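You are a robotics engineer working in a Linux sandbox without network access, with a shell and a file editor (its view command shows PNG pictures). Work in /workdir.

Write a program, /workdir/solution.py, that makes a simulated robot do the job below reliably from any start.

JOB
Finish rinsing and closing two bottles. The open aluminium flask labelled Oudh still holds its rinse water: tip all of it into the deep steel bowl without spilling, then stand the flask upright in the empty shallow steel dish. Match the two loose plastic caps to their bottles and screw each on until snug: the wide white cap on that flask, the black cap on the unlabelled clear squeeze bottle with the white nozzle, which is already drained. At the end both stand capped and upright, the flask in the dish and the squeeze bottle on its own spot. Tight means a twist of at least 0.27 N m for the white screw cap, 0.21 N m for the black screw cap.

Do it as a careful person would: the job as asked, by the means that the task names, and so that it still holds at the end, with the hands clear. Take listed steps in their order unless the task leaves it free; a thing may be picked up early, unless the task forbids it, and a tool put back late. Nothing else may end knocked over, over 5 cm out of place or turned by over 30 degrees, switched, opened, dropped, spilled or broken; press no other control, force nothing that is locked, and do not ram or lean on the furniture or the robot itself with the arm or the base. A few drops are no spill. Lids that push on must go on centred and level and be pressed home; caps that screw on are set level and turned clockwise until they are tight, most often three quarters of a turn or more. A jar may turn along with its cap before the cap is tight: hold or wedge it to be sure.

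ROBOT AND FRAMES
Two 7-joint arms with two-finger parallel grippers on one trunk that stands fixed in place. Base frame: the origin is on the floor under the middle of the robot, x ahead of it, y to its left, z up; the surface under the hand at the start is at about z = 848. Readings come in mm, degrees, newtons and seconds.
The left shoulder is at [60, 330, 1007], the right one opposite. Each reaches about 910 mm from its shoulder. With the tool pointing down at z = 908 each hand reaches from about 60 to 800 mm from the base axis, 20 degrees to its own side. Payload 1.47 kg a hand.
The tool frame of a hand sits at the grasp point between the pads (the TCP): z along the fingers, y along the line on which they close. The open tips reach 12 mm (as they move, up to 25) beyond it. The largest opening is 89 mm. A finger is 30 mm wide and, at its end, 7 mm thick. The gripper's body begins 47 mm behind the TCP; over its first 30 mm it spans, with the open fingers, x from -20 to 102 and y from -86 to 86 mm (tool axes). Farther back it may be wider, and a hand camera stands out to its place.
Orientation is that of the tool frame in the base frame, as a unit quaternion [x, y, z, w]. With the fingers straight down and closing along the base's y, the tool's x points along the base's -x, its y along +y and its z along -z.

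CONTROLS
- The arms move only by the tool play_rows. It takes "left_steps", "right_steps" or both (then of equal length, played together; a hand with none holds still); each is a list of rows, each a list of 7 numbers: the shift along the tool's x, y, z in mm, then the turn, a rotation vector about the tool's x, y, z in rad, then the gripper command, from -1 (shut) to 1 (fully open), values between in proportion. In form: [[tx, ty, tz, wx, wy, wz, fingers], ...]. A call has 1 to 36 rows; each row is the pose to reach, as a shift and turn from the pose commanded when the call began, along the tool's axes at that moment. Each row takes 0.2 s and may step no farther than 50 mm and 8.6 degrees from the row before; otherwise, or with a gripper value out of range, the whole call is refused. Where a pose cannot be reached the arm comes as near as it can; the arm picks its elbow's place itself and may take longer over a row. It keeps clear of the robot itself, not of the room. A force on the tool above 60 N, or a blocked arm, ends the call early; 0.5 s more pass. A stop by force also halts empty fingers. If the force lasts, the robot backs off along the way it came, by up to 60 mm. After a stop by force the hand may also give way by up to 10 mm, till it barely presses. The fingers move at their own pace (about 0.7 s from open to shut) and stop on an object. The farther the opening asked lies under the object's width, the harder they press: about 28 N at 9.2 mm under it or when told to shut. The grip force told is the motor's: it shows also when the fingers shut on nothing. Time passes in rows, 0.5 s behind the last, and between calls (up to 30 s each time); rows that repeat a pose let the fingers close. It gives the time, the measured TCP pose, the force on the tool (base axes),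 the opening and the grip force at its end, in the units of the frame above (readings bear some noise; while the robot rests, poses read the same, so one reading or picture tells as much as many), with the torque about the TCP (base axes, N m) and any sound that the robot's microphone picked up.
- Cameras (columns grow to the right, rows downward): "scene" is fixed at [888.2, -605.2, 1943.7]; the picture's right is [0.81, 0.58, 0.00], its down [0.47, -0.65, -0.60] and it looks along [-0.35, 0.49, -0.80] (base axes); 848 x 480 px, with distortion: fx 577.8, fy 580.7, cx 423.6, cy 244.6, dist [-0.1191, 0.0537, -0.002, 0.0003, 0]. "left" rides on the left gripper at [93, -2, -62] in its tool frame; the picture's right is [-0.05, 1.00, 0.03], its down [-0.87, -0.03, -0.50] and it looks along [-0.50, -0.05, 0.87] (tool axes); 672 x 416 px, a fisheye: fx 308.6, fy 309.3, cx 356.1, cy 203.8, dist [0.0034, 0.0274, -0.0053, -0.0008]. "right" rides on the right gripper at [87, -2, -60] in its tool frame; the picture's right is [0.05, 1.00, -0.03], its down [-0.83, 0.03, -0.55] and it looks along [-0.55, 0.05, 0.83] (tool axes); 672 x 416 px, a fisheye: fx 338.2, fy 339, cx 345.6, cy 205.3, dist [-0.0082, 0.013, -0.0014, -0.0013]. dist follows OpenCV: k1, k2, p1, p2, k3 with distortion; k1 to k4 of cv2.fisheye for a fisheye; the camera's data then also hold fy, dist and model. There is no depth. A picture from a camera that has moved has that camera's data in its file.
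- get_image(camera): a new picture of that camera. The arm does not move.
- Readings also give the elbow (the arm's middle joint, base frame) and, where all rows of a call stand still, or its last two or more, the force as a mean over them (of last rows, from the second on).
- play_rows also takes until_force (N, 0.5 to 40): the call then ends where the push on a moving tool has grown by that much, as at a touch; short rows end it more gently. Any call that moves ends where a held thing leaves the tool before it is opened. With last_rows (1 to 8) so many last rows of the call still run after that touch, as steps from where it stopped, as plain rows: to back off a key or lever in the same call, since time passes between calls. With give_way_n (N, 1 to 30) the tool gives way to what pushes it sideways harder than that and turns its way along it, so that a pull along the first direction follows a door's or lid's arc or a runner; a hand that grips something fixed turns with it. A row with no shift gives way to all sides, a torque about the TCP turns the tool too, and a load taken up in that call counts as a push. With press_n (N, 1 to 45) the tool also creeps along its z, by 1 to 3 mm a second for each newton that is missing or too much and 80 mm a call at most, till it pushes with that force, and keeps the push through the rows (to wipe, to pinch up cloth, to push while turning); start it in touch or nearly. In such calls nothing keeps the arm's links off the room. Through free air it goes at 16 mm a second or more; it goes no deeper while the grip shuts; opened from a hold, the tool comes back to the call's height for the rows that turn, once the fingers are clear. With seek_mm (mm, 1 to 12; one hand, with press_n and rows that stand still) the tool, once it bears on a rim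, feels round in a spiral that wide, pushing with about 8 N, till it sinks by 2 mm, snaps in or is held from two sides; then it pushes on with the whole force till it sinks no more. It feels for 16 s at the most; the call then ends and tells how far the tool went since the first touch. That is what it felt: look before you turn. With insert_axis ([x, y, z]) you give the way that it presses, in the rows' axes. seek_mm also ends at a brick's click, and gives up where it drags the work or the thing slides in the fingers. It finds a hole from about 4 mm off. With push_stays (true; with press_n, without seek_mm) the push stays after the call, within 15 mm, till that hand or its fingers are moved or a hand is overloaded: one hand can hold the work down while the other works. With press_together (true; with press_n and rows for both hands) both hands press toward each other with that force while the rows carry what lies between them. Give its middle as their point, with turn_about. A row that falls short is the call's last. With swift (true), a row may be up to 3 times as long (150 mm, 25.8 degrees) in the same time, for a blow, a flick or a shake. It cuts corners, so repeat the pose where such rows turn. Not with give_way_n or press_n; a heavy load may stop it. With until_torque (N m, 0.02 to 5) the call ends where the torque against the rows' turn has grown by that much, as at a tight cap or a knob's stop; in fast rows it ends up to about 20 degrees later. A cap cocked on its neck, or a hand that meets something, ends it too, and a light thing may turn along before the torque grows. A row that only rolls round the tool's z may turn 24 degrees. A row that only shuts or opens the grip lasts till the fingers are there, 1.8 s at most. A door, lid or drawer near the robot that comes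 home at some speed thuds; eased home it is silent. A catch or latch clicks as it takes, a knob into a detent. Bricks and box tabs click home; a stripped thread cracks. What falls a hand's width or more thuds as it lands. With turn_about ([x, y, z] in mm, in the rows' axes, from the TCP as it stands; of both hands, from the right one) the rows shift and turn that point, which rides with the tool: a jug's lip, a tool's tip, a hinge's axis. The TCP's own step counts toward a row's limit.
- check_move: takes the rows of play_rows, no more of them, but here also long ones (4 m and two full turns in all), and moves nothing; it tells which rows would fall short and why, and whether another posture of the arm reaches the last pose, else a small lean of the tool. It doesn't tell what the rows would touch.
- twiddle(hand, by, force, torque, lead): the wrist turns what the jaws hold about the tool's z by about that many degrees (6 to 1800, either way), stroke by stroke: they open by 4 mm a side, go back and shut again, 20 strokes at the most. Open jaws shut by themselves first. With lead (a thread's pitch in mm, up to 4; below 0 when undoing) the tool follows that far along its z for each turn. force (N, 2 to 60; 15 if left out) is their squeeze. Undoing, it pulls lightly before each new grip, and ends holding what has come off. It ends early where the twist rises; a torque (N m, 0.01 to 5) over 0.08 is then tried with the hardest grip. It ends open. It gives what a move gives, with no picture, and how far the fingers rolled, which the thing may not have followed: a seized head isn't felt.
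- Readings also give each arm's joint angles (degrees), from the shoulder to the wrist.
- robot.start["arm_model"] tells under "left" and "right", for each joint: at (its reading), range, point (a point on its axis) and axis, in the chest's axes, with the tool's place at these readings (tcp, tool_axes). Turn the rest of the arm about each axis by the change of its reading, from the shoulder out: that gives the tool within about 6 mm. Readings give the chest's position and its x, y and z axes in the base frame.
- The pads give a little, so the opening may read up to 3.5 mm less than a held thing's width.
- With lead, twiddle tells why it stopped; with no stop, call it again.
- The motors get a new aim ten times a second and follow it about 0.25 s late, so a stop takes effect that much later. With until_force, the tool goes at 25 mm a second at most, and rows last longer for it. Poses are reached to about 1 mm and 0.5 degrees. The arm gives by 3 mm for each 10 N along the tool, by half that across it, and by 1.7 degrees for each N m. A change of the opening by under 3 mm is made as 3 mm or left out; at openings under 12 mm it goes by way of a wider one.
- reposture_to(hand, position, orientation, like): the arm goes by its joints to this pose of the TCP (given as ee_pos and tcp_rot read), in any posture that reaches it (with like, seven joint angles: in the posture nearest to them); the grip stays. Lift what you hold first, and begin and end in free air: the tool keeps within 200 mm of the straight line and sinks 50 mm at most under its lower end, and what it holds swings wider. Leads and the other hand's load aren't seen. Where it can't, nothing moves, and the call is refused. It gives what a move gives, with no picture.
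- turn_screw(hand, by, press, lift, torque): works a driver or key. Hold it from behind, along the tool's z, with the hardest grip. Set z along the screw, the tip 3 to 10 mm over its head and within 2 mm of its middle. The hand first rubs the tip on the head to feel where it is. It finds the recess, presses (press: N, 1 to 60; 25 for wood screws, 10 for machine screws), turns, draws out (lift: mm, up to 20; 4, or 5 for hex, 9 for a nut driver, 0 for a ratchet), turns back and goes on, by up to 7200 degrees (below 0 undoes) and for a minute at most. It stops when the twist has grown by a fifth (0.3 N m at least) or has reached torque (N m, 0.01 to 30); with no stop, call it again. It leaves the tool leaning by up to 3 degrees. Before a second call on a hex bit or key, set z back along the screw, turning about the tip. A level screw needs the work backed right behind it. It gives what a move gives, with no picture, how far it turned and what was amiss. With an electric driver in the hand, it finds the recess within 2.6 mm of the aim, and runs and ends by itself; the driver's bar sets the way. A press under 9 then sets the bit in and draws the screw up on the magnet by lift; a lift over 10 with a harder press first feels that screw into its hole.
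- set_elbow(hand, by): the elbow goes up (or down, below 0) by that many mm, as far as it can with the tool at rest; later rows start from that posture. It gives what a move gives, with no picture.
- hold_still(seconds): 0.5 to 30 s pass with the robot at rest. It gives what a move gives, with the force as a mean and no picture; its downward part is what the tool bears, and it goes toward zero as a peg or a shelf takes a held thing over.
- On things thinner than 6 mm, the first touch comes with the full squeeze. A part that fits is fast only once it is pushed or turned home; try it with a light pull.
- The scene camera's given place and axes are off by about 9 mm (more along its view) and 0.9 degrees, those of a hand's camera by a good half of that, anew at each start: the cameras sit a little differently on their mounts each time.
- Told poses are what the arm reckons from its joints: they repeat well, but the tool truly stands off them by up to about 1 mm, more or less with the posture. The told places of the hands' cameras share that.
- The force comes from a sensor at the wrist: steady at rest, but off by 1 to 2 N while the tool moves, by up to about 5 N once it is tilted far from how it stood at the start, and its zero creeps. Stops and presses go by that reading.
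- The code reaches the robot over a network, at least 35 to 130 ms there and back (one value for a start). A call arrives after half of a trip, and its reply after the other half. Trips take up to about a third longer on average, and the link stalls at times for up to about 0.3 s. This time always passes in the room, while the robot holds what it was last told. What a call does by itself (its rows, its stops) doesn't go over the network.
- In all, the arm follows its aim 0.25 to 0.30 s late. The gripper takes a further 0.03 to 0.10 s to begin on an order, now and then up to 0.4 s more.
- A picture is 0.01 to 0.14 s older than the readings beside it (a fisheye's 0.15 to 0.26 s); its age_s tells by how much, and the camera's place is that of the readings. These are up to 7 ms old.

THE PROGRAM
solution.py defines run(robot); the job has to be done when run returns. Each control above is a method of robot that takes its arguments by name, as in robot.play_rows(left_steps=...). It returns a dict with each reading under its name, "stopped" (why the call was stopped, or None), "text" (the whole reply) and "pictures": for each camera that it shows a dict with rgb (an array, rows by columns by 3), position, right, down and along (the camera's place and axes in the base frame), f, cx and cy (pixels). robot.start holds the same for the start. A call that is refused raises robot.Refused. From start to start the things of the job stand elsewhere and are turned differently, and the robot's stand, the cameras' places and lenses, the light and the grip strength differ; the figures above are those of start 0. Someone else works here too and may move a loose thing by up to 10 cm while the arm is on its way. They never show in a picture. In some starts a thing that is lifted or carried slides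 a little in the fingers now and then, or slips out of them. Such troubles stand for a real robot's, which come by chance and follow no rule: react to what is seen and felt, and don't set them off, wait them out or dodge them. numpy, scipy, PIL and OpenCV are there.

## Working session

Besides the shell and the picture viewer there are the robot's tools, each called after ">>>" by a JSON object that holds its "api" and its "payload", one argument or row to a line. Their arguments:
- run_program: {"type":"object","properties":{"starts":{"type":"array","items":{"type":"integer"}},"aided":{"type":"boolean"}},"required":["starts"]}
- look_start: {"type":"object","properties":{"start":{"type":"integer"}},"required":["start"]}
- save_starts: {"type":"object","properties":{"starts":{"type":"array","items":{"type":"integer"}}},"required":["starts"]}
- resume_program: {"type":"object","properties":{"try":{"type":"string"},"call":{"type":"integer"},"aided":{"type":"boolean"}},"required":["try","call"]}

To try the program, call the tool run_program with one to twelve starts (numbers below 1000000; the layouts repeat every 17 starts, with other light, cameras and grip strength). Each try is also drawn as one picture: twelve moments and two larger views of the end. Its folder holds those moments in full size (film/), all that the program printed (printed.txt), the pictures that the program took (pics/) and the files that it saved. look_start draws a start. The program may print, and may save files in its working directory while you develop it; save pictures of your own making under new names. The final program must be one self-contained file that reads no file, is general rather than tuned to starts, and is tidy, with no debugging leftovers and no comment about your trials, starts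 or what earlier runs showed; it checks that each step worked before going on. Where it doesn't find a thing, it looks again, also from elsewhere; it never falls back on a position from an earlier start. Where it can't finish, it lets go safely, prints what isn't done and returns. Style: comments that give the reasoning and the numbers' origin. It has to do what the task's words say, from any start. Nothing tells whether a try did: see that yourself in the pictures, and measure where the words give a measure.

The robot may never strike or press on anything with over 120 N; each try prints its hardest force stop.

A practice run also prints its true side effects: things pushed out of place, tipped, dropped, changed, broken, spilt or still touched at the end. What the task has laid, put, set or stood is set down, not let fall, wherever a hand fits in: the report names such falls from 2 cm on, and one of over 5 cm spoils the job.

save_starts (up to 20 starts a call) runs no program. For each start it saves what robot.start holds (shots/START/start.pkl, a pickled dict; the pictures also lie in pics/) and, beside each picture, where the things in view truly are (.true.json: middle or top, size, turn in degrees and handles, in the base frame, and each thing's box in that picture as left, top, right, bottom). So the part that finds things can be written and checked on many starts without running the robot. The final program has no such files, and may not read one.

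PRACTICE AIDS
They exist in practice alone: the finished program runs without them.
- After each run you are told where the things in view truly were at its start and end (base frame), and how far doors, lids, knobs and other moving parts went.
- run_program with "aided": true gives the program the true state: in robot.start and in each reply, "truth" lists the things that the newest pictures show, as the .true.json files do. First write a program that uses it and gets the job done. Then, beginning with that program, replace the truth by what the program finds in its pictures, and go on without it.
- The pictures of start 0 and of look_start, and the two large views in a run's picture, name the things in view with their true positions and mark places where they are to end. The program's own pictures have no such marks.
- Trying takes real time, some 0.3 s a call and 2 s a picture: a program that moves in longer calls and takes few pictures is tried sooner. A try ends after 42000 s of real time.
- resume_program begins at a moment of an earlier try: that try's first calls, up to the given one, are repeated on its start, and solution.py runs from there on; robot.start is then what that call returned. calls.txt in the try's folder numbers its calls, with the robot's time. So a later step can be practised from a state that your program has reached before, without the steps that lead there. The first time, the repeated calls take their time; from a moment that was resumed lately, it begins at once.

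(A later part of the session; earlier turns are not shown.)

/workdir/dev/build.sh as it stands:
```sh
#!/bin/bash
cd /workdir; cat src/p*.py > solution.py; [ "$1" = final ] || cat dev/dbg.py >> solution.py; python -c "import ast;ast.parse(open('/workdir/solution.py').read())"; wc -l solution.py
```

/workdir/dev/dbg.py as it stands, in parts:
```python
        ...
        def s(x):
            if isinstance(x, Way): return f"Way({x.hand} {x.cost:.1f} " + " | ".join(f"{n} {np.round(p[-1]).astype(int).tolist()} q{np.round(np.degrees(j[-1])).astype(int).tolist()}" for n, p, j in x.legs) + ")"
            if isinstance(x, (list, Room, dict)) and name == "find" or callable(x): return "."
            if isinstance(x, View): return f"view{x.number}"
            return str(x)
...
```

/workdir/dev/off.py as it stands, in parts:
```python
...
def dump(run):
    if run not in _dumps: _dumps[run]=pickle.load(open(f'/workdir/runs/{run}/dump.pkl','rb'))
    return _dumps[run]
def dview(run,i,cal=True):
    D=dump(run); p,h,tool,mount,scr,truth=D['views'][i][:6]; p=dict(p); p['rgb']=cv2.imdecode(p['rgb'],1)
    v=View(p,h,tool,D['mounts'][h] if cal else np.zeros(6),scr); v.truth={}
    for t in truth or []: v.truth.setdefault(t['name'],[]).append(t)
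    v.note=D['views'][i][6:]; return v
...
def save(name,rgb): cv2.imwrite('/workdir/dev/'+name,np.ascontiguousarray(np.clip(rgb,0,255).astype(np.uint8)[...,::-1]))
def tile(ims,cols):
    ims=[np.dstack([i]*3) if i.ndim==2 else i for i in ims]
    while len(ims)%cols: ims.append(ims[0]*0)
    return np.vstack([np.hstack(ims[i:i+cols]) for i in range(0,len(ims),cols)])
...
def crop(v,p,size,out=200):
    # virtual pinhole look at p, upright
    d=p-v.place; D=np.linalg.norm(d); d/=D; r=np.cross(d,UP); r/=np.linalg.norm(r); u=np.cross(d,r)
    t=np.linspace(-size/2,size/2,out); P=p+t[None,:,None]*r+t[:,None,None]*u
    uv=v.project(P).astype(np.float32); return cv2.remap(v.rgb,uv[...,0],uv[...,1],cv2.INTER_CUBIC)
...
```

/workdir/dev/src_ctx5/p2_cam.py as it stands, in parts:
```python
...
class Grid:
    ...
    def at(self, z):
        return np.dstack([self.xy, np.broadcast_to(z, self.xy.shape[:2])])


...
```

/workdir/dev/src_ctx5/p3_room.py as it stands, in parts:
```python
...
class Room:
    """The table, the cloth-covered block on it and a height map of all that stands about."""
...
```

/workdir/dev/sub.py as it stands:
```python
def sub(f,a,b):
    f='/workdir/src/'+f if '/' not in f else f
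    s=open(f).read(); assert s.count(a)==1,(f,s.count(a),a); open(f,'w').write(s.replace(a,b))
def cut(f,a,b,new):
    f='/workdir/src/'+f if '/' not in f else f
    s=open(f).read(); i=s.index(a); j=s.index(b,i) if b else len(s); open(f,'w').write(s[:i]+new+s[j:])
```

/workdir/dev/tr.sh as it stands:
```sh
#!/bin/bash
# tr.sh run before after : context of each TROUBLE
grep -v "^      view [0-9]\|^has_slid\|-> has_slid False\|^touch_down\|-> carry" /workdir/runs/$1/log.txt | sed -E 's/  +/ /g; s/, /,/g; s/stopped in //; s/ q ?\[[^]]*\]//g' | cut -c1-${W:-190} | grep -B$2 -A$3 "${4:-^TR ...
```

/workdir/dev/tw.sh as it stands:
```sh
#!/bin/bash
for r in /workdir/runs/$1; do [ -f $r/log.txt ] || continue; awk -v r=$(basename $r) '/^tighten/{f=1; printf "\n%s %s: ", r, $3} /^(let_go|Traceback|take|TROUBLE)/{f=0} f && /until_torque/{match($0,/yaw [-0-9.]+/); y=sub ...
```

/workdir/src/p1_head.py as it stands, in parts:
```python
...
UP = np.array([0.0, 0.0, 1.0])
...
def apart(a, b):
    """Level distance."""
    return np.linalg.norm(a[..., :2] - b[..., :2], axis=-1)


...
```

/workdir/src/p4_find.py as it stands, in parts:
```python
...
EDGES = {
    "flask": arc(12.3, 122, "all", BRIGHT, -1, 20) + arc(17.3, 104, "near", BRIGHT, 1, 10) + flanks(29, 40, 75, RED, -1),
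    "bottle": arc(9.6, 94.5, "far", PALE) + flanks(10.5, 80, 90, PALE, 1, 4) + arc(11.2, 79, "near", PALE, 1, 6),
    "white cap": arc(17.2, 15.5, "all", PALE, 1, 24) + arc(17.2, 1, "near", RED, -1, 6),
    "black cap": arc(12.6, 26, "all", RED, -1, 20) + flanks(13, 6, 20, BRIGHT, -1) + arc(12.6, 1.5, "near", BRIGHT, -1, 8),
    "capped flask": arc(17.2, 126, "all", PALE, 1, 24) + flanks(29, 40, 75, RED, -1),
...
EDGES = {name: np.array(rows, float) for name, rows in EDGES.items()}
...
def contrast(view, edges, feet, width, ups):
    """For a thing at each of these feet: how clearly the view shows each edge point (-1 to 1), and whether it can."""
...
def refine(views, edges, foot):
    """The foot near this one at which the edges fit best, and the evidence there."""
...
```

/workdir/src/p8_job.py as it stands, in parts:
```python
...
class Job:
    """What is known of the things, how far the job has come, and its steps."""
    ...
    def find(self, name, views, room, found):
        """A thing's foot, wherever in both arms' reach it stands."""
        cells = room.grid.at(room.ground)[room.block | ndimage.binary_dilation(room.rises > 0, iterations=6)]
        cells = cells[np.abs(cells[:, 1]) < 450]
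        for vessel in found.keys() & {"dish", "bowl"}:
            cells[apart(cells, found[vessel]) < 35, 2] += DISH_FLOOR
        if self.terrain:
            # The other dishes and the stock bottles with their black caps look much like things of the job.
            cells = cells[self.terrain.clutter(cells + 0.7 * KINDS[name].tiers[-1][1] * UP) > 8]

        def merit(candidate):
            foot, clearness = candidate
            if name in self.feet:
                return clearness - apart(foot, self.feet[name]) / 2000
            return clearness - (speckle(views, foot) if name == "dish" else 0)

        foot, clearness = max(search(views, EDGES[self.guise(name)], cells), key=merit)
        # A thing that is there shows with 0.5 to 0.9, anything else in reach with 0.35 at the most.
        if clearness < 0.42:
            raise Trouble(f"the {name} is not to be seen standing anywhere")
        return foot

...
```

>>> {"api": "run_program", "payload": {
  "starts": [27,29,28,30],
  "aided": true
}}

```text
start 27: the program ran to its end; ended at 1165 s after 583 calls; force stops 0; side effects: musk bottle was pushed out of place; picture: runs/027_start27/film.png
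truly, at the start (base frame, mm): aluminium flask middle [542.0, -99.0, 782.0], turned -90.0 degrees; steel wash bowl middle [634.0, 57.0, 754.0], turned 108.0 degrees; steel drip dish middle [432.0, -78.0, 730.0], turned -90.0 degrees; plain plastic bottle middle [853.0, 119.0, 897.0], turned -90.0 degrees
truly, at the end (base frame, mm): aluminium flask middle [435.0, -74.0, 786.0], turned -112.0 degrees; steel wash bowl middle [634.0, 57.0, 754.0], turned 108.0 degrees; steel drip dish middle [432.0, -78.0, 730.0], turned -90.0 degrees; plain plastic bottle middle [463.0, 81.0, 767.0], turned -94.0 degrees; tester card middle [340.0, -467.0, 721.0], turned -90.0 degrees
truly, parts that move: syringe plunger slides from 0 (shut) to 58 (open) mm: -0 at the start, -0 to -0 on the way, -0 at the end; atomiser button slides from 0 (shut) to 6 (open) mm: -0 at the start, -0 to -0 on the way, -0 at the end; oil pump slides from 0 (shut) to 13 (open) mm: -0 at the start, -0 to -0 on the way, -0 at the end; kitchen scale tare button slides from 0 (shut) to 2 (open) mm: -0 at the start, -0 to -0 on the way, -0 at the end
fake bowl
Trouble: the bowl has been moved.
fake flask
Trouble: the flask stands 43 mm from where it was.
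fake dish
fake white cap
Trouble: the white cap stands 65 mm from where it was.
The white cap is tight: 0.47 N m after 272 degrees.
fake bottle
Trouble: the bottle stands 43 mm from where it was.
fake black cap
Trouble: the black cap stands 70 mm from where it was.
Trouble: the bottle is not to be seen standing anywhere.
Trouble: the bottle is not to be seen standing anywhere.
Not done: the black cap is not tight on the bottle; the bottle is not in its place.
robot 1165 s, cpu 284 s, 482 MB

start 29: the program ran to its end; ended at 1368 s after 663 calls; force stops 0; side effects: none; picture: runs/027_start29/film.png
truly, at the start (base frame, mm): aluminium flask middle [719.0, 69.0, 776.0], turned 85.0 degrees; steel wash bowl middle [644.0, -56.0, 747.0], turned -176.0 degrees; steel drip dish middle [827.0, 40.0, 723.0], turned 85.0 degrees; plain plastic bottle middle [391.0, -122.0, 890.0], turned 85.0 degrees; white nozzle middle [391.0, -122.0, 936.0], turned 85.0 degrees; black screw cap middle [456.0, -179.0, 857.0], turned 85.0 degrees; roller plug middle [374.0, -30.0, 850.0], turned -49.0 degrees; roll-on bottle middle [358.0, 71.0, 877.0], turned 85.0 degrees; black screw cap middle [465.0, -420.0, 808.0], turned 88.0 degrees; black screw cap middle [427.0, -507.0, 808.0], turned 87.0 degrees
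truly, at the end (base frame, mm): aluminium flask middle [824.0, 41.0, 780.0], turned 87.0 degrees; steel wash bowl middle [644.0, -56.0, 747.0], turned -176.0 degrees; steel drip dish middle [827.0, 40.0, 723.0], turned 85.0 degrees; plain plastic bottle middle [389.0, -122.0, 890.0], turned 85.0 degrees; oil pump middle [388.0, 485.0, 903.0], slid to -0.0 (shut 0.0, open 13.0); black screw cap middle [389.0, -122.0, 938.0], turned 9.0 degrees; black screw cap middle [465.0, -420.0, 808.0], turned 88.0 degrees; black screw cap middle [427.0, -507.0, 808.0], turned 87.0 degrees; pump bottle middle [374.0, 486.0, 796.0], turned 85.0 degrees; glass stirring rod middle [398.0, 367.0, 774.0], turned 97.0 degrees; black screw cap middle [449.0, -600.0, 808.0], turned 85.0 degrees; steel tumbler middle [400.0, 352.0, 749.0], turned 97.0 degrees; gold cap middle [326.0, -624.0, 789.0], turned 93.0 degrees; attar stock bottle middle [465.0, -420.0, 760.0], turned 88.0 degrees; attar stock bottle middle [427.0, -507.0, 760.0], turned 87.0 degrees; roll-on bottle middle [358.0, 71.0, 877.0], turned 85.0 degrees
truly, parts that move: atomiser button slides from 0 (shut) to 6 (open) mm: -0 at the start, -0 to -0 on the way, -0 at the end; oil pump slides from 0 (shut) to 13 (open) mm: -0 at the start, -0 to -0 on the way, -0 at the end; gift case lid turns from 0 (shut) to 105 (open) degrees: -0 at the start, -0 to -0 on the way, -0 at the end; syringe plunger slides from 0 (shut) to 58 (open) mm: -0 at the start, -0 to -0 on the way, -0 at the end
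fake bowl
Trouble: the bowl has been moved.
fake flask
Trouble: the flask stands 42 mm from where it was.
fake dish
fake white cap
Trouble: the white cap stands 64 mm from where it was.
The white cap is tight: 0.49 N m after 274 degrees.
fake bottle
Trouble: the bottle stands 43 mm from where it was.
fake black cap
Trouble: the black cap stands 71 mm from where it was.
The black cap is tight: 0.42 N m after 451 degrees.
Done: the flask is emptied, and both bottles stand capped in their places.
robot 1368 s, cpu 251 s, 565 MB

start 28: the program ran to its end; ended at 1397 s after 676 calls; force stops 0; side effects: none; picture: runs/027_start28/film.png
truly, at the start (base frame, mm): aluminium flask middle [580.0, -101.0, 785.0], turned -83.0 degrees; steel wash bowl middle [622.0, 11.0, 756.0], turned 131.0 degrees; steel drip dish middle [468.0, -94.0, 732.0], turned -83.0 degrees; plain plastic bottle middle [861.0, 154.0, 899.0], turned -83.0 degrees
truly, at the end (base frame, mm): aluminium flask middle [469.0, -95.0, 789.0], turned -44.0 degrees; steel wash bowl middle [622.0, 11.0, 756.0], turned 131.0 degrees; steel drip dish middle [469.0, -95.0, 732.0], turned -83.0 degrees; plain plastic bottle middle [860.0, 156.0, 899.0], turned -71.0 degrees
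truly, parts that move: syringe plunger slides from 0 (shut) to 58 (open) mm: -0 at the start, -0 to -0 on the way, -0 at the end; atomiser button slides from 0 (shut) to 6 (open) mm: -0 at the start, -0 to -0 on the way, -0 at the end; oil pump slides from 0 (shut) to 13 (open) mm: -0 at the start, -0 to -0 on the way, -0 at the end; kitchen scale tare button slides from 0 (shut) to 2 (open) mm: -0 at the start, -0 to -0 on the way, -0 at the end
fake bowl
Trouble: the bowl has been moved.
fake flask
Trouble: the flask stands 42 mm from where it was.
fake dish
fake white cap
Trouble: the white cap stands 65 mm from where it was.
The white cap is tight: 0.49 N m after 273 degrees.
fake bottle
Trouble: the bottle stands 43 mm from where it was.
fake black cap
Trouble: the black cap stands 71 mm from where it was.
The black cap is tight: 0.38 N m after 451 degrees.
Done: the flask is emptied, and both bottles stand capped in their places.
robot 1397 s, cpu 319 s, 538 MB

start 30: the program ran to its end; ended at 1353 s after 659 calls; force stops 0; side effects: none; picture: runs/027_start30/film.png
truly, at the start (base frame, mm): aluminium flask middle [692.0, 82.0, 767.0], turned 87.0 degrees; steel wash bowl middle [584.0, -95.0, 738.0], turned 74.0 degrees; steel drip dish middle [801.0, 56.0, 714.0], turned 87.0 degrees; plain plastic bottle middle [370.0, -120.0, 881.0], turned 87.0 degrees; white nozzle middle [370.0, -120.0, 927.0], turned 87.0 degrees; black screw cap middle [437.0, -174.0, 848.0], turned 87.0 degrees; roll-on bottle middle [331.0, 72.0, 868.0], turned 87.0 degrees; roller plug middle [350.0, -29.0, 841.0], turned -47.0 degrees; oil pump middle [348.0, 487.0, 894.0], slid to -0.0 (shut 0.0, open 13.0); glass stirring rod middle [310.0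, 342.0, 765.0], turned 130.0 degrees; atomiser button middle [426.0, 402.0, 803.0], slid to -0.0 (shut 0.0, open 6.0); black screw cap middle [454.0, -416.0, 799.0], turned 90.0 degrees; steel tumbler middle [319.0, 331.0, 740.0], turned 130.0 degrees
truly, at the end (base frame, mm): aluminium flask middle [798.0, 59.0, 771.0], turned 47.0 degrees; steel wash bowl middle [584.0, -95.0, 738.0], turned 74.0 degrees; steel drip dish middle [801.0, 56.0, 714.0], turned 87.0 degrees; plain plastic bottle middle [369.0, -120.0, 881.0], turned 87.0 degrees; oil pump middle [348.0, 487.0, 894.0], slid to -0.0 (shut 0.0, open 13.0); black screw cap middle [369.0, -120.0, 929.0], turned 11.0 degrees; atomiser button middle [426.0, 402.0, 803.0], slid to -0.0 (shut 0.0, open 6.0); black screw cap middle [454.0, -416.0, 799.0], turned 90.0 degrees; black screw cap middle [419.0, -504.0, 799.0], turned 88.0 degrees; pump bottle middle [334.0, 487.0, 787.0], turned 87.0 degrees; glass stirring rod middle [310.0, 342.0, 765.0], turned 130.0 degrees; steel tumbler middle [319.0, 331.0, 740.0], turned 130.0 degrees; black screw cap middle [444.0, -595.0, 799.0], turned 87.0 degrees; rose water atomiser middle [426.0, 402.0, 748.0], turned 87.0 degrees; gold cap middle [282.0, -618.0, 780.0], turned 81.0 degrees; roll-on bottle middle [331.0, 72.0, 868.0], turned 87.0 degrees
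truly, parts that move: oil pump slides from 0 (shut) to 13 (open) mm: -0 at the start, -0 to -0 on the way, -0 at the end; atomiser button slides from 0 (shut) to 6 (open) mm: -0 at the start, -0 to -0 on the way, -0 at the end; kitchen scale tare button slides from 0 (shut) to 2 (open) mm: -0 at the start, -0 to -0 on the way, -0 at the end; gift case lid turns from 0 (shut) to 105 (open) degrees: -0 at the start, -0 to -0 on the way, -0 at the end; syringe plunger slides from 0 (shut) to 58 (open) mm: -0 at the start, -0 to -0 on the way, -0 at the end
fake bowl
Trouble: the bowl has been moved.
fake flask
Trouble: the flask stands 44 mm from where it was.
fake dish
fake white cap
Trouble: the white cap stands 64 mm from where it was.
The white cap is tight: 0.48 N m after 272 degrees.
fake bottle
Trouble: the bottle stands 43 mm from where it was.
fake black cap
Trouble: the black cap stands 71 mm from where it was.
The black cap is tight: 0.35 N m after 452 degrees.
Done: the flask is emptied, and both bottles stand capped in their places.
robot 1353 s, cpu 257 s, 452 MB
```

```bash
cd /workdir && grep -n "^find\|-> find\|refine \['bottle\|TROUBLE\|^survey" runs/027_start27/log.txt | tail -48 | cut -c1-150; echo; for r in 28 29 30; do grep -A5 "^find bottle" runs/027_start$r/log.txt | grep "refine \['bottle" | awk '{print $NF}' | tr '\n' ' '; echo; done; grep -n "  view" runs/027_start27/log.txt | tail -1
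```

```text
537:  -> find [435.3 -72.3 725.1]
538:find bottle . . .
539:        refine ['bottle'] [856.  120.  849.9] -> [853.2 119.8 849.9] 0.58
540:  -> find [853.2 119.8 849.9]
541:find white cap . . .
543:  -> find [ 522.2 -186.7  721.1]
544:find black cap . . .
546:  -> find [783.7 170.8 849.9]
665:        refine ['bottle'] [818.2  94.8 849.9] -> [813.5  94.9 849.9] 0.11
666:        refine ['bottle'] [854.2 118.8 849.9] -> [853.8 119.3 849.9] 0.79
667:        refine ['bottle'] [785.2 169.8 849.9] -> [783.4 168.4 849.9] 0.59
668:        refine ['bottle'] [938.2 112.8 849.9] -> [942.  114.3 849.9] 0.45
669:        refine ['bottle'] [938.2 145.8 849.9] -> [941.8 146.4 849.9] 0.40
671:TROUBLE the bottle stands 43 mm from where it was
681:survey 4
736:find dish . . .
738:  -> find [433.2 -76.6 721.1]
739:find bowl . . .
741:  -> find [635.   58.1 721.1]
742:find flask . . .
744:  -> find [434.8 -72.7 725.1]
745:find bottle . . .
746:        refine ['bottle'] [856.  120.  850.3] -> [853.3 120.  850.3] 0.62
747:  -> find [853.3 120.  850.3]
748:find black cap . . .
750:  -> find [783.8 170.6 850.3]
766:        refine ['bottle'] [853.3 120.  850.3] -> [853.7 119.7 850.3] 0.79
799:        refine ['bottle'] [464.   80.  721.1] -> [463.5  81.4 721.1] 0.78
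818:TROUBLE the black cap stands 70 mm from where it was
827:TROUBLE the left hand did not arrive: it fell short
830:survey 5
885:find dish . . .
887:  -> find [433.3 -76.3 720.9]
888:find bowl . . .
890:  -> find [635.1  58.5 720.9]
891:find flask . . .
893:  -> find [434.8 -72.4 724.9]
894:find bottle . . .
895:TROUBLE the bottle is not to be seen standing anywhere
903:survey 6
958:find dish . . .
960:  -> find [433.3 -76.4 721.5]
961:find bowl . . .
963:  -> find [634.9  58.2 721.5]
964:find flask . . .
966:  -> find [434.9 -72.5 725.5]
967:find bottle . . .
968:TROUBLE the bottle is not to be seen standing anywhere

0.56 0.54 0.59 0.54 0.59 0.72 
0.62 0.62 0.59 0.62 0.60 0.62 
0.64 0.63 0.62 0.63 0.63 0.62 
956:      view 154 right
```

```bash
cd /workdir && sed -n 806,832p runs/027_start27/log.txt | sed -E 's/  +/ /g; s/, /,/g' | cut -c1-200; cat > /tmp/a.py <<'EOF'
exec(open('/workdir/dev/off.py').read())
run='027_start27'; N=len(dump(run)['views']); V=[dview(run,i) for i in range(N-18,N)]
f=np.array([463.5,81.4,721.5]); E=EDGES['bottle']
print(refine(V,E,f)); print([ '%.2f/%.1f'%(c.sum()/max(s.sum(),1),s.mean()) for c,s in [contrast(v,E,f[None],2.0,UP) for v in V]])
R=Room(V,850.3); print('rises',R.rises[apart(R.grid.xy,f)<30].max(), (R.rises[apart(R.grid.xy,f)<30]>0).mean())
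save('m.png',tile([crop(v,f+55*UP,160,200) for v in V],6))
EOF
python /tmp/a.py
```

```text
 468 t987 repost l [ 691.1 121.9 1100. ] yaw 24.0 F [0.0,-1.4,-0.1] T [0.19,-0.02,0.05] g 88.8 q [23,26,2,67,-20,72,52] 
 469 t989 play_r l [ 691.1 122.1 1100.4] yaw 24.1 F [-0.2,-1.3,0.1] T [0.18,-0.03,0.06] g 49.7 q [23,26,2,67,-20,72,52] 
 470 t991 play_r l [766.8 97.1 946.5] yaw 24.1 F [-0.1,-1.3,0.1] T [0.17,-0.03,0.06] g 49.7 q [23,47,0,58,-20,60,55] 
 471 t992 hold_s l [766.6 97.3 946.6] yaw 24.1 F [0.0,-1.2,0.0] T [0.16,-0.02,0.06] g 49.7 q [23,47,0,58,-20,60,55] 
 view 118 left
has_moved black cap view118
 refine ['black cap'] [773.8 100.6 850.3] -> [778.6 100.2 850.3] 0.17
 refine ['black cap'] [785.8 169.6 850.3] -> [784.1 169.7 850.3] 0.61
 refine ['black cap'] [794.8 64.6 850.3] -> [794.6 62.3 850.3] 0.49
 refine ['black cap'] [854.8 154.6 850.3] -> [855. 153.1 850.3] 0.42
 refine ['black cap'] [824.8 85.6 850.3] -> [825.4 87.8 850.3] 0.40
 -> has_moved True
TROUBLE the black cap stands 70 mm from where it was
clear_hands
put_aside right
unload right
rise right
put_aside left
unload left
rise left
 473 t995 play_r l [ 765.3 97.7 1052.7] yaw 24.0 F [0.0,-1.4,0.1] T [0.18,0.0,0.06] g 49.7 q [24,57,-1,24,-17,83,47] 
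TROUBLE the left hand did not arrive: it fell short
 474 t998 repost l [ 299.5 399.7 1149.4] yaw 0.1 F [0.0,-0.4,0.0] T [0.05,-0.01,-0.01] g 49.7 q [-15,-41,0,121,0,99,-16] 
 475 t999 play_r l [ 299.7 399.7 1149.6] yaw 0.1 F [0.0,-0.3,-0.1] T [0.04,-0.02,-0.01] g 88.8 q [-15,-41,0,121,0,99,-16] 
survey 5
 476 t1000 hold_s l [ 299.7 399.7 1149.6] yaw 0.1 F [0.0,-0.3,-0.1] T [0.04,-0.02,-0.01] g 88.8 q [-15,-41,0,121,0,99,-16] 
 view 119 left
(array([463.4 ,  82.07, 721.5 ]), np.float64(0.6815310677709153))
['0.67/0.3', '0.64/0.8', '0.43/1.0', '0.58/1.0', '0.73/1.0', '0.00/0.0', '0.76/1.0', '0.75/1.0', '0.71/0.6', '0.72/1.0', '0.00/0.0', '0.70/1.0', '0.00/0.0', '0.00/0.0', '0.68/1.0', '0.74/1.0', '0.72/1.0', '0.65/1.0']
rises 0.0 0.0
```

View /workdir/dev/m.png

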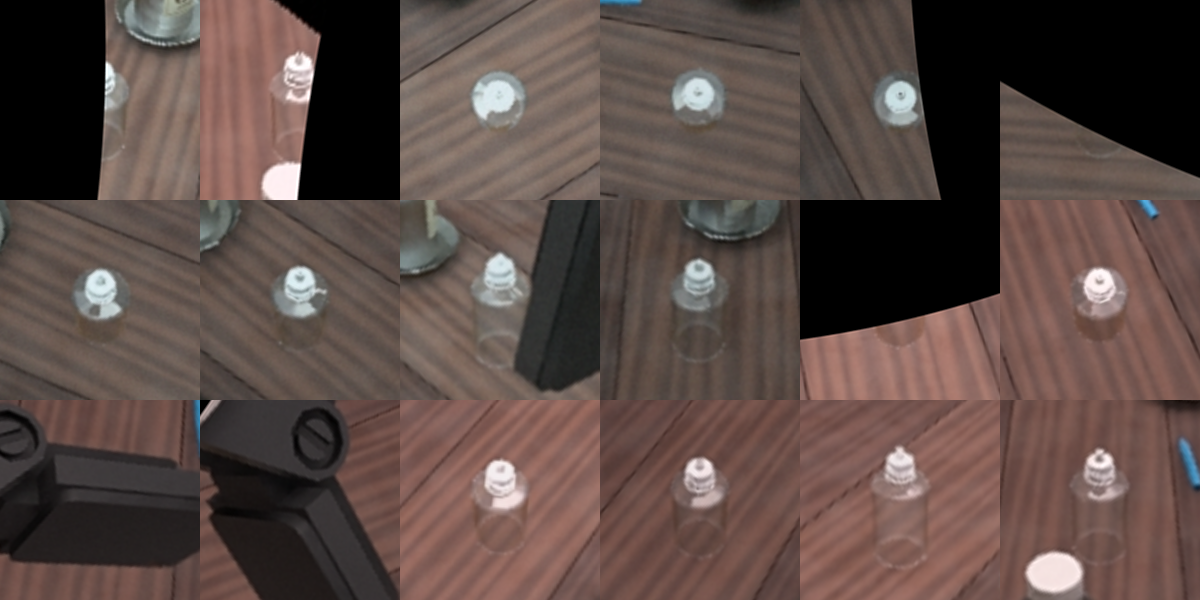

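```bash
cd /workdir && cat > /tmp/e.py <<'EOF'
exec(open('/workdir/dev/sub.py').read())
sub('p8_job.py','''        cells = room.grid.at(room.ground)[room.block | ndimage.binary_dilation(room.rises > 0, iterations=6)]
''','''        # The clear bottle may leave no trace in the height map.
        likely = room.table if name == "bottle" else ndimage.binary_dilation(room.rises > 0, iterations=6)
        cells = room.grid.at(room.ground)[room.block | likely]
''')
EOF
python /tmp/e.py; dev/build.sh; cat > /tmp/a.py <<'EOF'
exec(open('/workdir/dev/off.py').read())
run='027_start27'; D=dump(run); N=len(D['views']); V=[dview(run,i) for i in range(N-18,N)]
R=Room(V,850.3); J=Job.__new__(Job); J.terrain=None; J.feet={}; J.screwed={}
t=time.time(); print(J.find('bottle',V,R,{}),time.time()-t)
EOF
python /tmp/a.py; rm -f runs/01[0-7]*/dump.pkl.bak
```

```text
1628 solution.py
[463.4   82.07 721.5 ] 3.7700371742248535
```

>>> {"api": "run_program", "payload": {
  "starts": [101,102,103,104,105,106]
}}

```text
start 101: the program ran to its end; ended at 781 s after 356 calls; force stops 0; side effects: none; picture: runs/028_start101/film.png
truly, at the start (base frame, mm): aluminium flask middle [528.0, -156.0, 775.0], turned -90.0 degrees; steel wash bowl middle [603.0, -19.0, 746.0], turned -1.0 degrees; steel drip dish middle [418.0, -136.0, 722.0], turned -90.0 degrees; plain plastic bottle middle [837.0, 65.0, 889.0], turned -90.0 degrees
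truly, at the end (base frame, mm): aluminium flask middle [416.0, -135.0, 779.0], turned -81.0 degrees; steel wash bowl middle [603.0, -19.0, 746.0], turned -1.0 degrees; steel drip dish middle [418.0, -136.0, 722.0], turned -90.0 degrees; plain plastic bottle middle [837.0, 64.0, 889.0], turned -89.0 degrees; white screw cap middle [416.0, -135.0, 836.0], turned 38.0 degrees
truly, parts that move: syringe plunger slides from 0 (shut) to 58 (open) mm: -0 at the start, -0 to -0 on the way, -0 at the end; atomiser button slides from 0 (shut) to 6 (open) mm: -0 at the start, -0 to -0 on the way, -0 at the end; oil pump slides from 0 (shut) to 13 (open) mm: -0 at the start, -0 to -0 on the way, -0 at the end
The white cap is tight: 0.49 N m after 282 degrees.
The black cap is tight: 0.41 N m after 452 degrees.
Done: the flask is emptied, and both bottles stand capped in their places.
robot 781 s, cpu 77 s, 492 MB

start 102: the program ran to its end; ended at 674 s after 315 calls; force stops 0; side effects: none; picture: runs/028_start102/film.png
truly, at the start (base frame, mm): aluminium flask middle [703.0, 102.0, 781.0], turned 97.0 degrees; steel wash bowl middle [639.0, -26.0, 752.0], turned 17.0 degrees; steel drip dish middle [815.0, 95.0, 728.0], turned 97.0 degrees; plain plastic bottle middle [421.0, -153.0, 895.0], turned 97.0 degrees; white nozzle middle [421.0, -153.0, 941.0], turned 97.0 degrees; roller plug middle [386.0, -66.0, 855.0], turned -37.0 degrees; black screw cap middle [497.0, -194.0, 862.0], turned 97.0 degrees; roll-on bottle middle [349.0, 30.0, 882.0], turned 97.0 degrees; oil pump middle [294.0, 441.0, 908.0], slid to -0.0 (shut 0.0, open 13.0); atomiser button middle [449.0, 311.0, 817.0], slid to -0.0 (shut 0.0, open 6.0); glass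 stirring rod middle [276.0, 288.0, 779.0], turned 46.0 degrees; steel tumbler middle [266.0, 278.0, 754.0], turned 46.0 degrees; rose water atomiser middle [449.0, 311.0, 762.0], turned 127.0 degrees
truly, at the end (base frame, mm): aluminium flask middle [814.0, 96.0, 785.0], turned 146.0 degrees; steel wash bowl middle [639.0, -26.0, 752.0], turned 17.0 degrees; steel drip dish middle [815.0, 95.0, 728.0], turned 97.0 degrees; plain plastic bottle middle [421.0, -154.0, 895.0], turned 94.0 degrees; oil pump middle [294.0, 441.0, 908.0], slid to -0.0 (shut 0.0, open 13.0); black screw cap middle [421.0, -154.0, 943.0], turned 4.0 degrees; pump bottle middle [280.0, 439.0, 801.0], turned 97.0 degrees; atomiser button middle [449.0, 311.0, 817.0], slid to -0.0 (shut 0.0, open 6.0); glass stirring rod middle [276.0, 288.0, 779.0], turned 46.0 degrees; steel tumbler middle [266.0, 278.0, 754.0], turned 46.0 degrees; black screw cap middle [555.0, -429.0, 813.0], turned 100.0 degrees; black screw cap middle [536.0, -522.0, 813.0], turned 98.0 degrees; rose water atomiser middle [449.0, 311.0, 762.0], turned 127.0 degrees; gift case lid middle [295.0, 592.0, 755.0], turned to -0.0 degrees (shut 0.0, open 105.0)
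truly, parts that move: oil pump slides from 0 (shut) to 13 (open) mm: -0 at the start, -0 to -0 on the way, -0 at the end; atomiser button slides from 0 (shut) to 6 (open) mm: -0 at the start, -0 to -0 on the way, -0 at the end; syringe plunger slides from 0 (shut) to 58 (open) mm: -0 at the start, -0 to -0 on the way, -0 at the end; gift case lid turns from 0 (shut) to 105 (open) degrees: -0 at the start, -0 to -0 on the way, -0 at the end
The white cap is tight: 0.52 N m after 274 degrees.
The black cap is tight: 0.35 N m after 451 degrees.
Done: the flask is emptied, and both bottles stand capped in their places.
robot 674 s, cpu 67 s, 460 MB

start 103: the program ran to its end; ended at 733 s after 378 calls; force stops 0; side effects: none; picture: runs/028_start103/film.png
truly, at the start (base frame, mm): aluminium flask middle [740.0, 70.0, 769.0], turned 97.0 degrees; steel wash bowl middle [705.0, -69.0, 741.0], turned -71.0 degrees; steel drip dish middle [852.0, 63.0, 717.0], turned 97.0 degrees; plain plastic bottle middle [459.0, -185.0, 884.0], turned 97.0 degrees; white nozzle middle [459.0, -185.0, 930.0], turned 97.0 degrees; roller plug middle [423.0, -99.0, 844.0], turned -37.0 degrees; roll-on bottle middle [386.0, -3.0, 871.0], turned 97.0 degrees; black screw cap middle [534.0, -227.0, 851.0], turned 97.0 degrees; oil pump middle [331.0, 408.0, 897.0], slid to -0.0 (shut 0.0, open 13.0); glass stirring rod middle [382.0, 271.0, 767.0], turned 131.0 degrees; atomiser button middle [523.0, 314.0, 806.0], slid to -0.0 (shut 0.0, open 6.0)
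truly, at the end (base frame, mm): aluminium flask middle [851.0, 63.0, 773.0], turned 100.0 degrees; steel wash bowl middle [705.0, -69.0, 741.0], turned -71.0 degrees; steel drip dish middle [852.0, 63.0, 717.0], turned 97.0 degrees; plain plastic bottle middle [458.0, -185.0, 884.0], turned 88.0 degrees; oil pump middle [331.0, 408.0, 897.0], slid to -0.0 (shut 0.0, open 13.0); black screw cap middle [458.0, -185.0, 931.0], turned -2.0 degrees; pump bottle middle [317.0, 407.0, 790.0], turned 97.0 degrees; glass stirring rod middle [382.0, 271.0, 767.0], turned 131.0 degrees; atomiser button middle [523.0, 314.0, 806.0], slid to -0.0 (shut 0.0, open 6.0); gift case lid middle [316.0, 559.0, 744.0], turned to -0.0 degrees (shut 0.0, open 105.0); steel tumbler middle [392.0, 260.0, 743.0], turned 131.0 degrees; roller plug middle [423.0, -99.0, 844.0], turned -37.0 degrees
truly, parts that move: oil pump slides from 0 (shut) to 13 (open) mm: -0 at the start, -0 to -0 on the way, -0 at the end; atomiser button slides from 0 (shut) to 6 (open) mm: -0 at the start, -0 to -0 on the way, -0 at the end; kitchen scale tare button slides from 0 (shut) to 2 (open) mm: -0 at the start, -0 to -0 on the way, -0 at the end; gift case lid turns from 0 (shut) to 105 (open) degrees: -0 at the start, -0 to -0 on the way, -0 at the end; syringe plunger slides from 0 (shut) to 58 (open) mm: -0 at the start, -0 to -0 on the way, -0 at the end
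The white cap is tight: 0.48 N m after 284 degrees.
The black cap is tight: 0.28 N m after 469 degrees.
Done: the flask is emptied, and both bottles stand capped in their places.
robot 733 s, cpu 72 s, 475 MB

start 104: the program ran to its end; ended at 724 s after 335 calls; force stops 0; side effects: none; picture: runs/028_start104/film.png
truly, at the start (base frame, mm): aluminium flask middle [557.0, -153.0, 775.0], turned -89.0 degrees; steel wash bowl middle [581.0, -10.0, 747.0], turned 106.0 degrees; steel drip dish middle [447.0, -136.0, 723.0], turned -89.0 degrees; plain plastic bottle middle [862.0, 74.0, 890.0], turned -89.0 degrees
truly, at the end (base frame, mm): aluminium flask middle [445.0, -135.0, 779.0], turned -74.0 degrees; steel wash bowl middle [581.0, -10.0, 747.0], turned 106.0 degrees; steel drip dish middle [447.0, -136.0, 723.0], turned -89.0 degrees; plain plastic bottle middle [863.0, 72.0, 890.0], turned -92.0 degrees; white screw cap middle [445.0, -135.0, 836.0], turned 47.0 degrees
truly, parts that move: syringe plunger slides from 0 (shut) to 58 (open) mm: -0 at the start, -0 to -0 on the way, -0 at the end; atomiser button slides from 0 (shut) to 6 (open) mm: -0 at the start, -0 to -0 on the way, -0 at the end; oil pump slides from 0 (shut) to 13 (open) mm: -0 at the start, -0 to -0 on the way, -0 at the end
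The white cap is tight: 0.48 N m after 288 degrees.
The black cap is tight: 0.36 N m after 454 degrees.
Done: the flask is emptied, and both bottles stand capped in their places.
robot 724 s, cpu 80 s, 485 MB

start 105: the program ran to its end; ended at 725 s after 335 calls; force stops 0; side effects: none; picture: runs/028_start105/film.png
truly, at the start (base frame, mm): aluminium flask middle [534.0, -194.0, 784.0], turned -94.0 degrees; steel wash bowl middle [618.0, -90.0, 756.0], turned -107.0 degrees; steel drip dish middle [425.0, -167.0, 732.0], turned -94.0 degrees; plain plastic bottle middle [858.0, 4.0, 899.0], turned -94.0 degrees; white screw cap middle [508.0, -283.0, 731.0], turned -94.0 degrees; small glass beaker middle [560.0, -389.0, 752.0], turned -66.0 degrees
truly, at the end (base frame, mm): aluminium flask middle [425.0, -167.0, 788.0], turned -94.0 degrees; steel wash bowl middle [618.0, -90.0, 756.0], turned -107.0 degrees; steel drip dish middle [425.0, -167.0, 732.0], turned -94.0 degrees; plain plastic bottle middle [858.0, 3.0, 899.0], turned -80.0 degrees; white screw cap middle [425.0, -167.0, 845.0], turned 25.0 degrees
truly, parts that move: syringe plunger slides from 0 (shut) to 58 (open) mm: -0 at the start, -0 to -0 on the way, -0 at the end; atomiser button slides from 0 (shut) to 6 (open) mm: -0 at the start, -0 to -0 on the way, -0 at the end; oil pump slides from 0 (shut) to 13 (open) mm: -0 at the start, -0 to -0 on the way, -0 at the end
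The white cap is tight: 0.44 N m after 273 degrees.
The black cap is tight: 0.47 N m after 449 degrees.
Done: the flask is emptied, and both bottles stand capped in their places.
robot 725 s, cpu 85 s, 482 MB

start 106: the program ran to its end; ended at 1248 s after 579 calls; force stops 0; side effects: none; picture: runs/028_start106/film.png
truly, at the start (base frame, mm): aluminium flask middle [727.0, 16.0, 772.0], turned 84.0 degrees; steel wash bowl middle [649.0, -117.0, 743.0], turned 65.0 degrees; steel drip dish middle [834.0, -15.0, 719.0], turned 84.0 degrees; plain plastic bottle middle [396.0, -169.0, 886.0], turned 84.0 degrees; white nozzle middle [396.0, -169.0, 932.0], turned 84.0 degrees; roll-on bottle middle [366.0, 25.0, 874.0], turned 84.0 degrees; black screw cap middle [460.0, -227.0, 854.0], turned 84.0 degrees; roller plug middle [380.0, -77.0, 847.0], turned -50.0 degrees; oil pump middle [404.0, 438.0, 899.0], slid to -0.0 (shut 0.0, open 13.0); atomiser button middle [549.0, 242.0, 808.0], slid to -0.0 (shut 0.0, open 6.0)
truly, at the end (base frame, mm): aluminium flask middle [832.0, -13.0, 776.0], turned 127.0 degrees; steel wash bowl middle [649.0, -117.0, 743.0], turned 65.0 degrees; steel drip dish middle [835.0, -15.0, 719.0], turned 84.0 degrees; plain plastic bottle middle [392.0, -171.0, 886.0], turned 83.0 degrees; oil pump middle [404.0, 438.0, 899.0], slid to -0.0 (shut 0.0, open 13.0); black screw cap middle [392.0, -171.0, 934.0], turned -9.0 degrees; pump bottle middle [390.0, 440.0, 793.0], turned 84.0 degrees; glass stirring rod middle [331.0, 336.0, 770.0], turned 122.0 degrees; black screw cap middle [464.0, -468.0, 804.0], turned 87.0 degrees; black screw cap middle [425.0, -555.0, 804.0], turned 85.0 degrees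; steel tumbler middle [339.0, 323.0, 746.0], turned 122.0 degrees; attar stock bottle middle [464.0, -468.0, 756.0], turned 87.0 degrees; black screw cap middle [445.0, -647.0, 804.0], turned 84.0 degrees
truly, parts that move: oil pump slides from 0 (shut) to 13 (open) mm: -0 at the start, -0 to -0 on the way, -0 at the end; atomiser button slides from 0 (shut) to 6 (open) mm: -0 at the start, -0 to -0 on the way, -0 at the end; kitchen scale tare button slides from 0 (shut) to 2 (open) mm: -0 at the start, -0 to -0 on the way, -0 at the end; gift case lid turns from 0 (shut) to 105 (open) degrees: -0 at the start, -0 to -0 on the way, -0 at the end; syringe plunger slides from 0 (shut) to 58 (open) mm: -0 at the start, -0 to -0 on the way, -0 at the end
Trouble: the left hand does not hold the white cap: its opening reads 0 mm.
The white cap is tight: 0.46 N m after 273 degrees.
Trouble: there is no free way to carry the black cap.
The black cap is tight: 0.41 N m after 1104 degrees.
Done: the flask is emptied, and both bottles stand capped in their places.
robot 1248 s, cpu 181 s, 388 MB
```

```bash
cd /workdir && dev/tw.sh "028*"; W=170 dev/tr.sh 028_start106 26 22 "^TROUBLE there is no"
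```

```text
028_start101 flask: 1 [37] 1 1 [37] 1 0 [37] 1 0 [S85] 7 7 40 41 41 41 0 [S116] 20 32 42 49 
028_start101 bottle: 1 [238] 2 0 [238] 1 0 [238] 2 0 [238] 1 0 [238] 2 0 [S270] 8 18 33 41 
028_start102 flask: 0 [263] 0 0 [264] 1 1 [264] 1 1 [S-46] 4 21 34 44 53 
028_start102 bottle: 0 [220] 1 0 [220] 1 0 [220] 1 0 [220] 1 1 [220] 0 0 [S253] 2 14 35 
028_start103 flask: -1 [268] 1 -2 [268] -1 -1 [268] 0 -2 [S-44] 8 7 22 14 15 22 -2 [S-14] 8 41 46 
028_start103 bottle: 1 [220] 1 0 [220] 2 1 [220] 1 0 [220] 1 1 [220] 1 1 [S248] 11 9 13 30 31 30 2 [S-61] 11 9 28 26 26 27 2 [S-61] 12 20 30 27 28 28 
028_start104 flask: 0 [52] 2 0 [52] 1 1 [52] 2 0 [S88] 10 25 48 
028_start104 bottle: 1 [-84] 2 1 [-83] 2 1 [-84] 2 1 [-84] 2 0 [-84] 1 1 [S-54] 9 7 31 37 
028_start105 flask: 0 [226] 2 0 [226] 0 0 [226] 1 -1 [S-84] 34 43 
028_start105 bottle: -1 [-83] 0 -2 [-83] 1 0 [-83] 0 -1 [-83] 0 -2 [-83] 0 -1 [S-48] 7 5 32 31 46 
028_start106 flask: 0 [-81] 1 -1 [-81] -1 0 [-81] 0 -1 [S-30] 5 40 45 
028_start106 bottle: 4 [208] 4 2 [208] 3 3 [208] 4 2 [208] 3 1 [208] 3 0 [208] 2 2 [208] 4 3 [208] 3 3 [208] 3 2 [208] 3 3 [208] 3 2 [208] 3 2 [208] 5 3 [S228] 6 22 36 44 
 326 t717 play_r l [ 398. -163.3 892. ] yaw 252.1 F [-0.7,0.4,0.4] T [0.03,0.04,0.24] g 88.7 {'until_force': 6} 
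 327 t719 play_r l [ 397.8 -163.3 892. ] yaw 252.1 F [-0.6,0.4,0.5] T [0.05,0.04,0.22] g 43.2 
take Way(right 2.9 grip [460,-225,868,-72,0,0,0] | approach [460,-225,1090,-72,0,0,0] | lift [460,-225,1038,-72,0,0,0] | cross [396,-169,1038,-57,0,0,0] | lower [396,-169
approach Way(right 2.9 grip [460,-225,868,-72,0,0,0] | approach [460,-225,1090,-72,0,0,0] | lift [460,-225,1038,-72,0,0,0] | cross [396,-169,1038,-57,0,0,0] | lower [396,
 328 t722 repost r [ 460.1 -225.5 1090. ] yaw -71.9 F [-0.2,-0.3,-0.2] T [0.05,-0.04,0.05] g 88.7 
 329 t724 play_r r [ 460. -225.7 1090. ] yaw -71.9 F [-0.5,-0.2,0.0] T [0.04,-0.09,0.05] g 50.0 
 330 t726 play_r r [ 460.2 -225.8 938.3] yaw -71.9 F [-0.4,0.6,0.1] T [-0.09,-0.08,0.04] g 50.0 
 331 t727 hold_s r [ 460.2 -225.7 938.7] yaw -71.9 F [-0.3,0.6,0.2] T [-0.1,-0.07,0.04] g 50.0 
has_moved black cap view68
 refine ['black cap'] [ 459.8 -225.5 840.3] -> [ 459.3 -226.9 840.3] 0.89
 -> has_moved True
 333 t729 play_r r [ 459.4 -227. 898.2] yaw -71.9 F [-0.5,0.4,0.2] T [-0.06,-0.09,0.04] g 50.0 
 334 t730 play_r r [ 459. -227. 875.4] yaw -71.9 F [-0.5,0.6,0.3] T [-0.1,-0.09,0.04] g 50.0 {'until_force': 5} 
 335 t733 play_r r [ 458.8 -227. 863.7] yaw -71.9 F [-0.9,0.4,1.0] T [-0.06,-0.14,0.04] g 50.0 {'until_force': 3} row 11 (right hand): the force on the tool changed by as
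 -> touch_down True
 336 t734 play_r r [ 459.8 -226.4 867. ] yaw -71.9 F [-0.4,0.3,-0.3] T [-0.04,-0.07,0.04] g 50.0 
 337 t736 play_r r [ 459.2 -226.7 866.8] yaw -71.9 F [-0.3,0.3,0.2] T [-0.05,-0.06,0.04] g 25.8 
seat_cap right bottle
carry right .
 338 t740 play_r r [ 458.4 -226.8 1037.5] yaw -71.9 F [-0.5,0.3,0.7] T [-0.05,-0.09,0.04] g 25.8 
 339 t741 hold_s r [ 458.4 -226.8 1037.1] yaw -71.9 F [-0.9,0.5,0.2] T [-0.07,-0.15,0.04] g 25.8 
 slide [-1.8 0.4 -0. ] -3.0 0.44
 341 t743 play_r r [ 395.7 -168.7 1036.4] yaw -57.0 F [-0.3,0.6,0.3] T [-0.09,-0.06,0.05] g 25.8 
 342 t744 hold_s r [ 395.9 -168.9 1036.3] yaw -57.1 F [-0.4,0.7,0.3] T [-0.1,-0.07,0.05] g 25.8 
 slide [ 2.6 1. -6.6] -7.0 0.49
 -> has_slid True
TROUBLE there is no free way to carry the black cap
clear_hands
put_aside right
put right [ 459.3 -226.9 840.3]
carry right . None
 344 t747 play_r r [ 395.8 -168.8 1076.9] yaw -57.1 F [-0.4,0.3,0.3] T [-0.04,-0.06,0.06] g 25.8 
 345 t748 hold_s r [ 395.8 -168.9 1076.7] yaw -57.1 F [-0.5,0.5,0.1] T [-0.07,-0.08,0.05] g 25.8 
 slide [-4.9 -0.4 6.8] 5.0 0.55
 -> has_slid True
 347 t750 play_r r [ 396. -169.2 1076.8] yaw -57.1 F [-0.5,0.2,0.0] T [-0.04,-0.08,0.05] g 25.8 
 348 t751 hold_s r [ 395.9 -169.2 1076.8] yaw -57.1 F [-0.6,0.2,0.1] T [-0.04,-0.09,0.05] g 25.8 
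 slide [ 5.5 0.2 -5.5] -2.0 0.63
 -> has_slid True
 350 t753 play_r r [ 395.9 -169.2 1076.8] yaw -57.0 F [-0.6,0.8,0.3] T [-0.12,-0.09,0.05] g 25.8 
 351 t754 hold_s r [ 396. -169.3 1076.8] yaw -57.0 F [-0.5,0.7,0.2] T [-0.1,-0.08,0.05] g 25.8 
 slide [-2.4 0.6 3.5] 3.0 0.56
 -> has_slid True
 353 t756 play_r r [ 395.9 -168.9 1076.9] yaw -57.0 F [-0.4,0.4,0.3] T [-0.06,-0.06,0.05] g 25.8 
 354 t757 hold_s r [ 395.9 -168.7 1076.8] yaw -57.0 F [-0.4,0.6,0.2] T [-0.09,-0.07,0.05] g 25.8 
 slide [-0. -1. 0.] 0.0 0.66
 356 t760 play_r r [ 460. -224.9 1076.7] yaw -72.0 F [-0.7,0.4,0.1] T [-0.06,-0.1,0.05] g 25.8 
 357 t761 hold_s r [ 460.2 -225.2 1077. ] yaw -72.0 F [-0.9,0.6,0.2] T [-0.09,-0.13,0.05] g 25.8 
 slide [0. 0. 0.] 0.0 0.40
```

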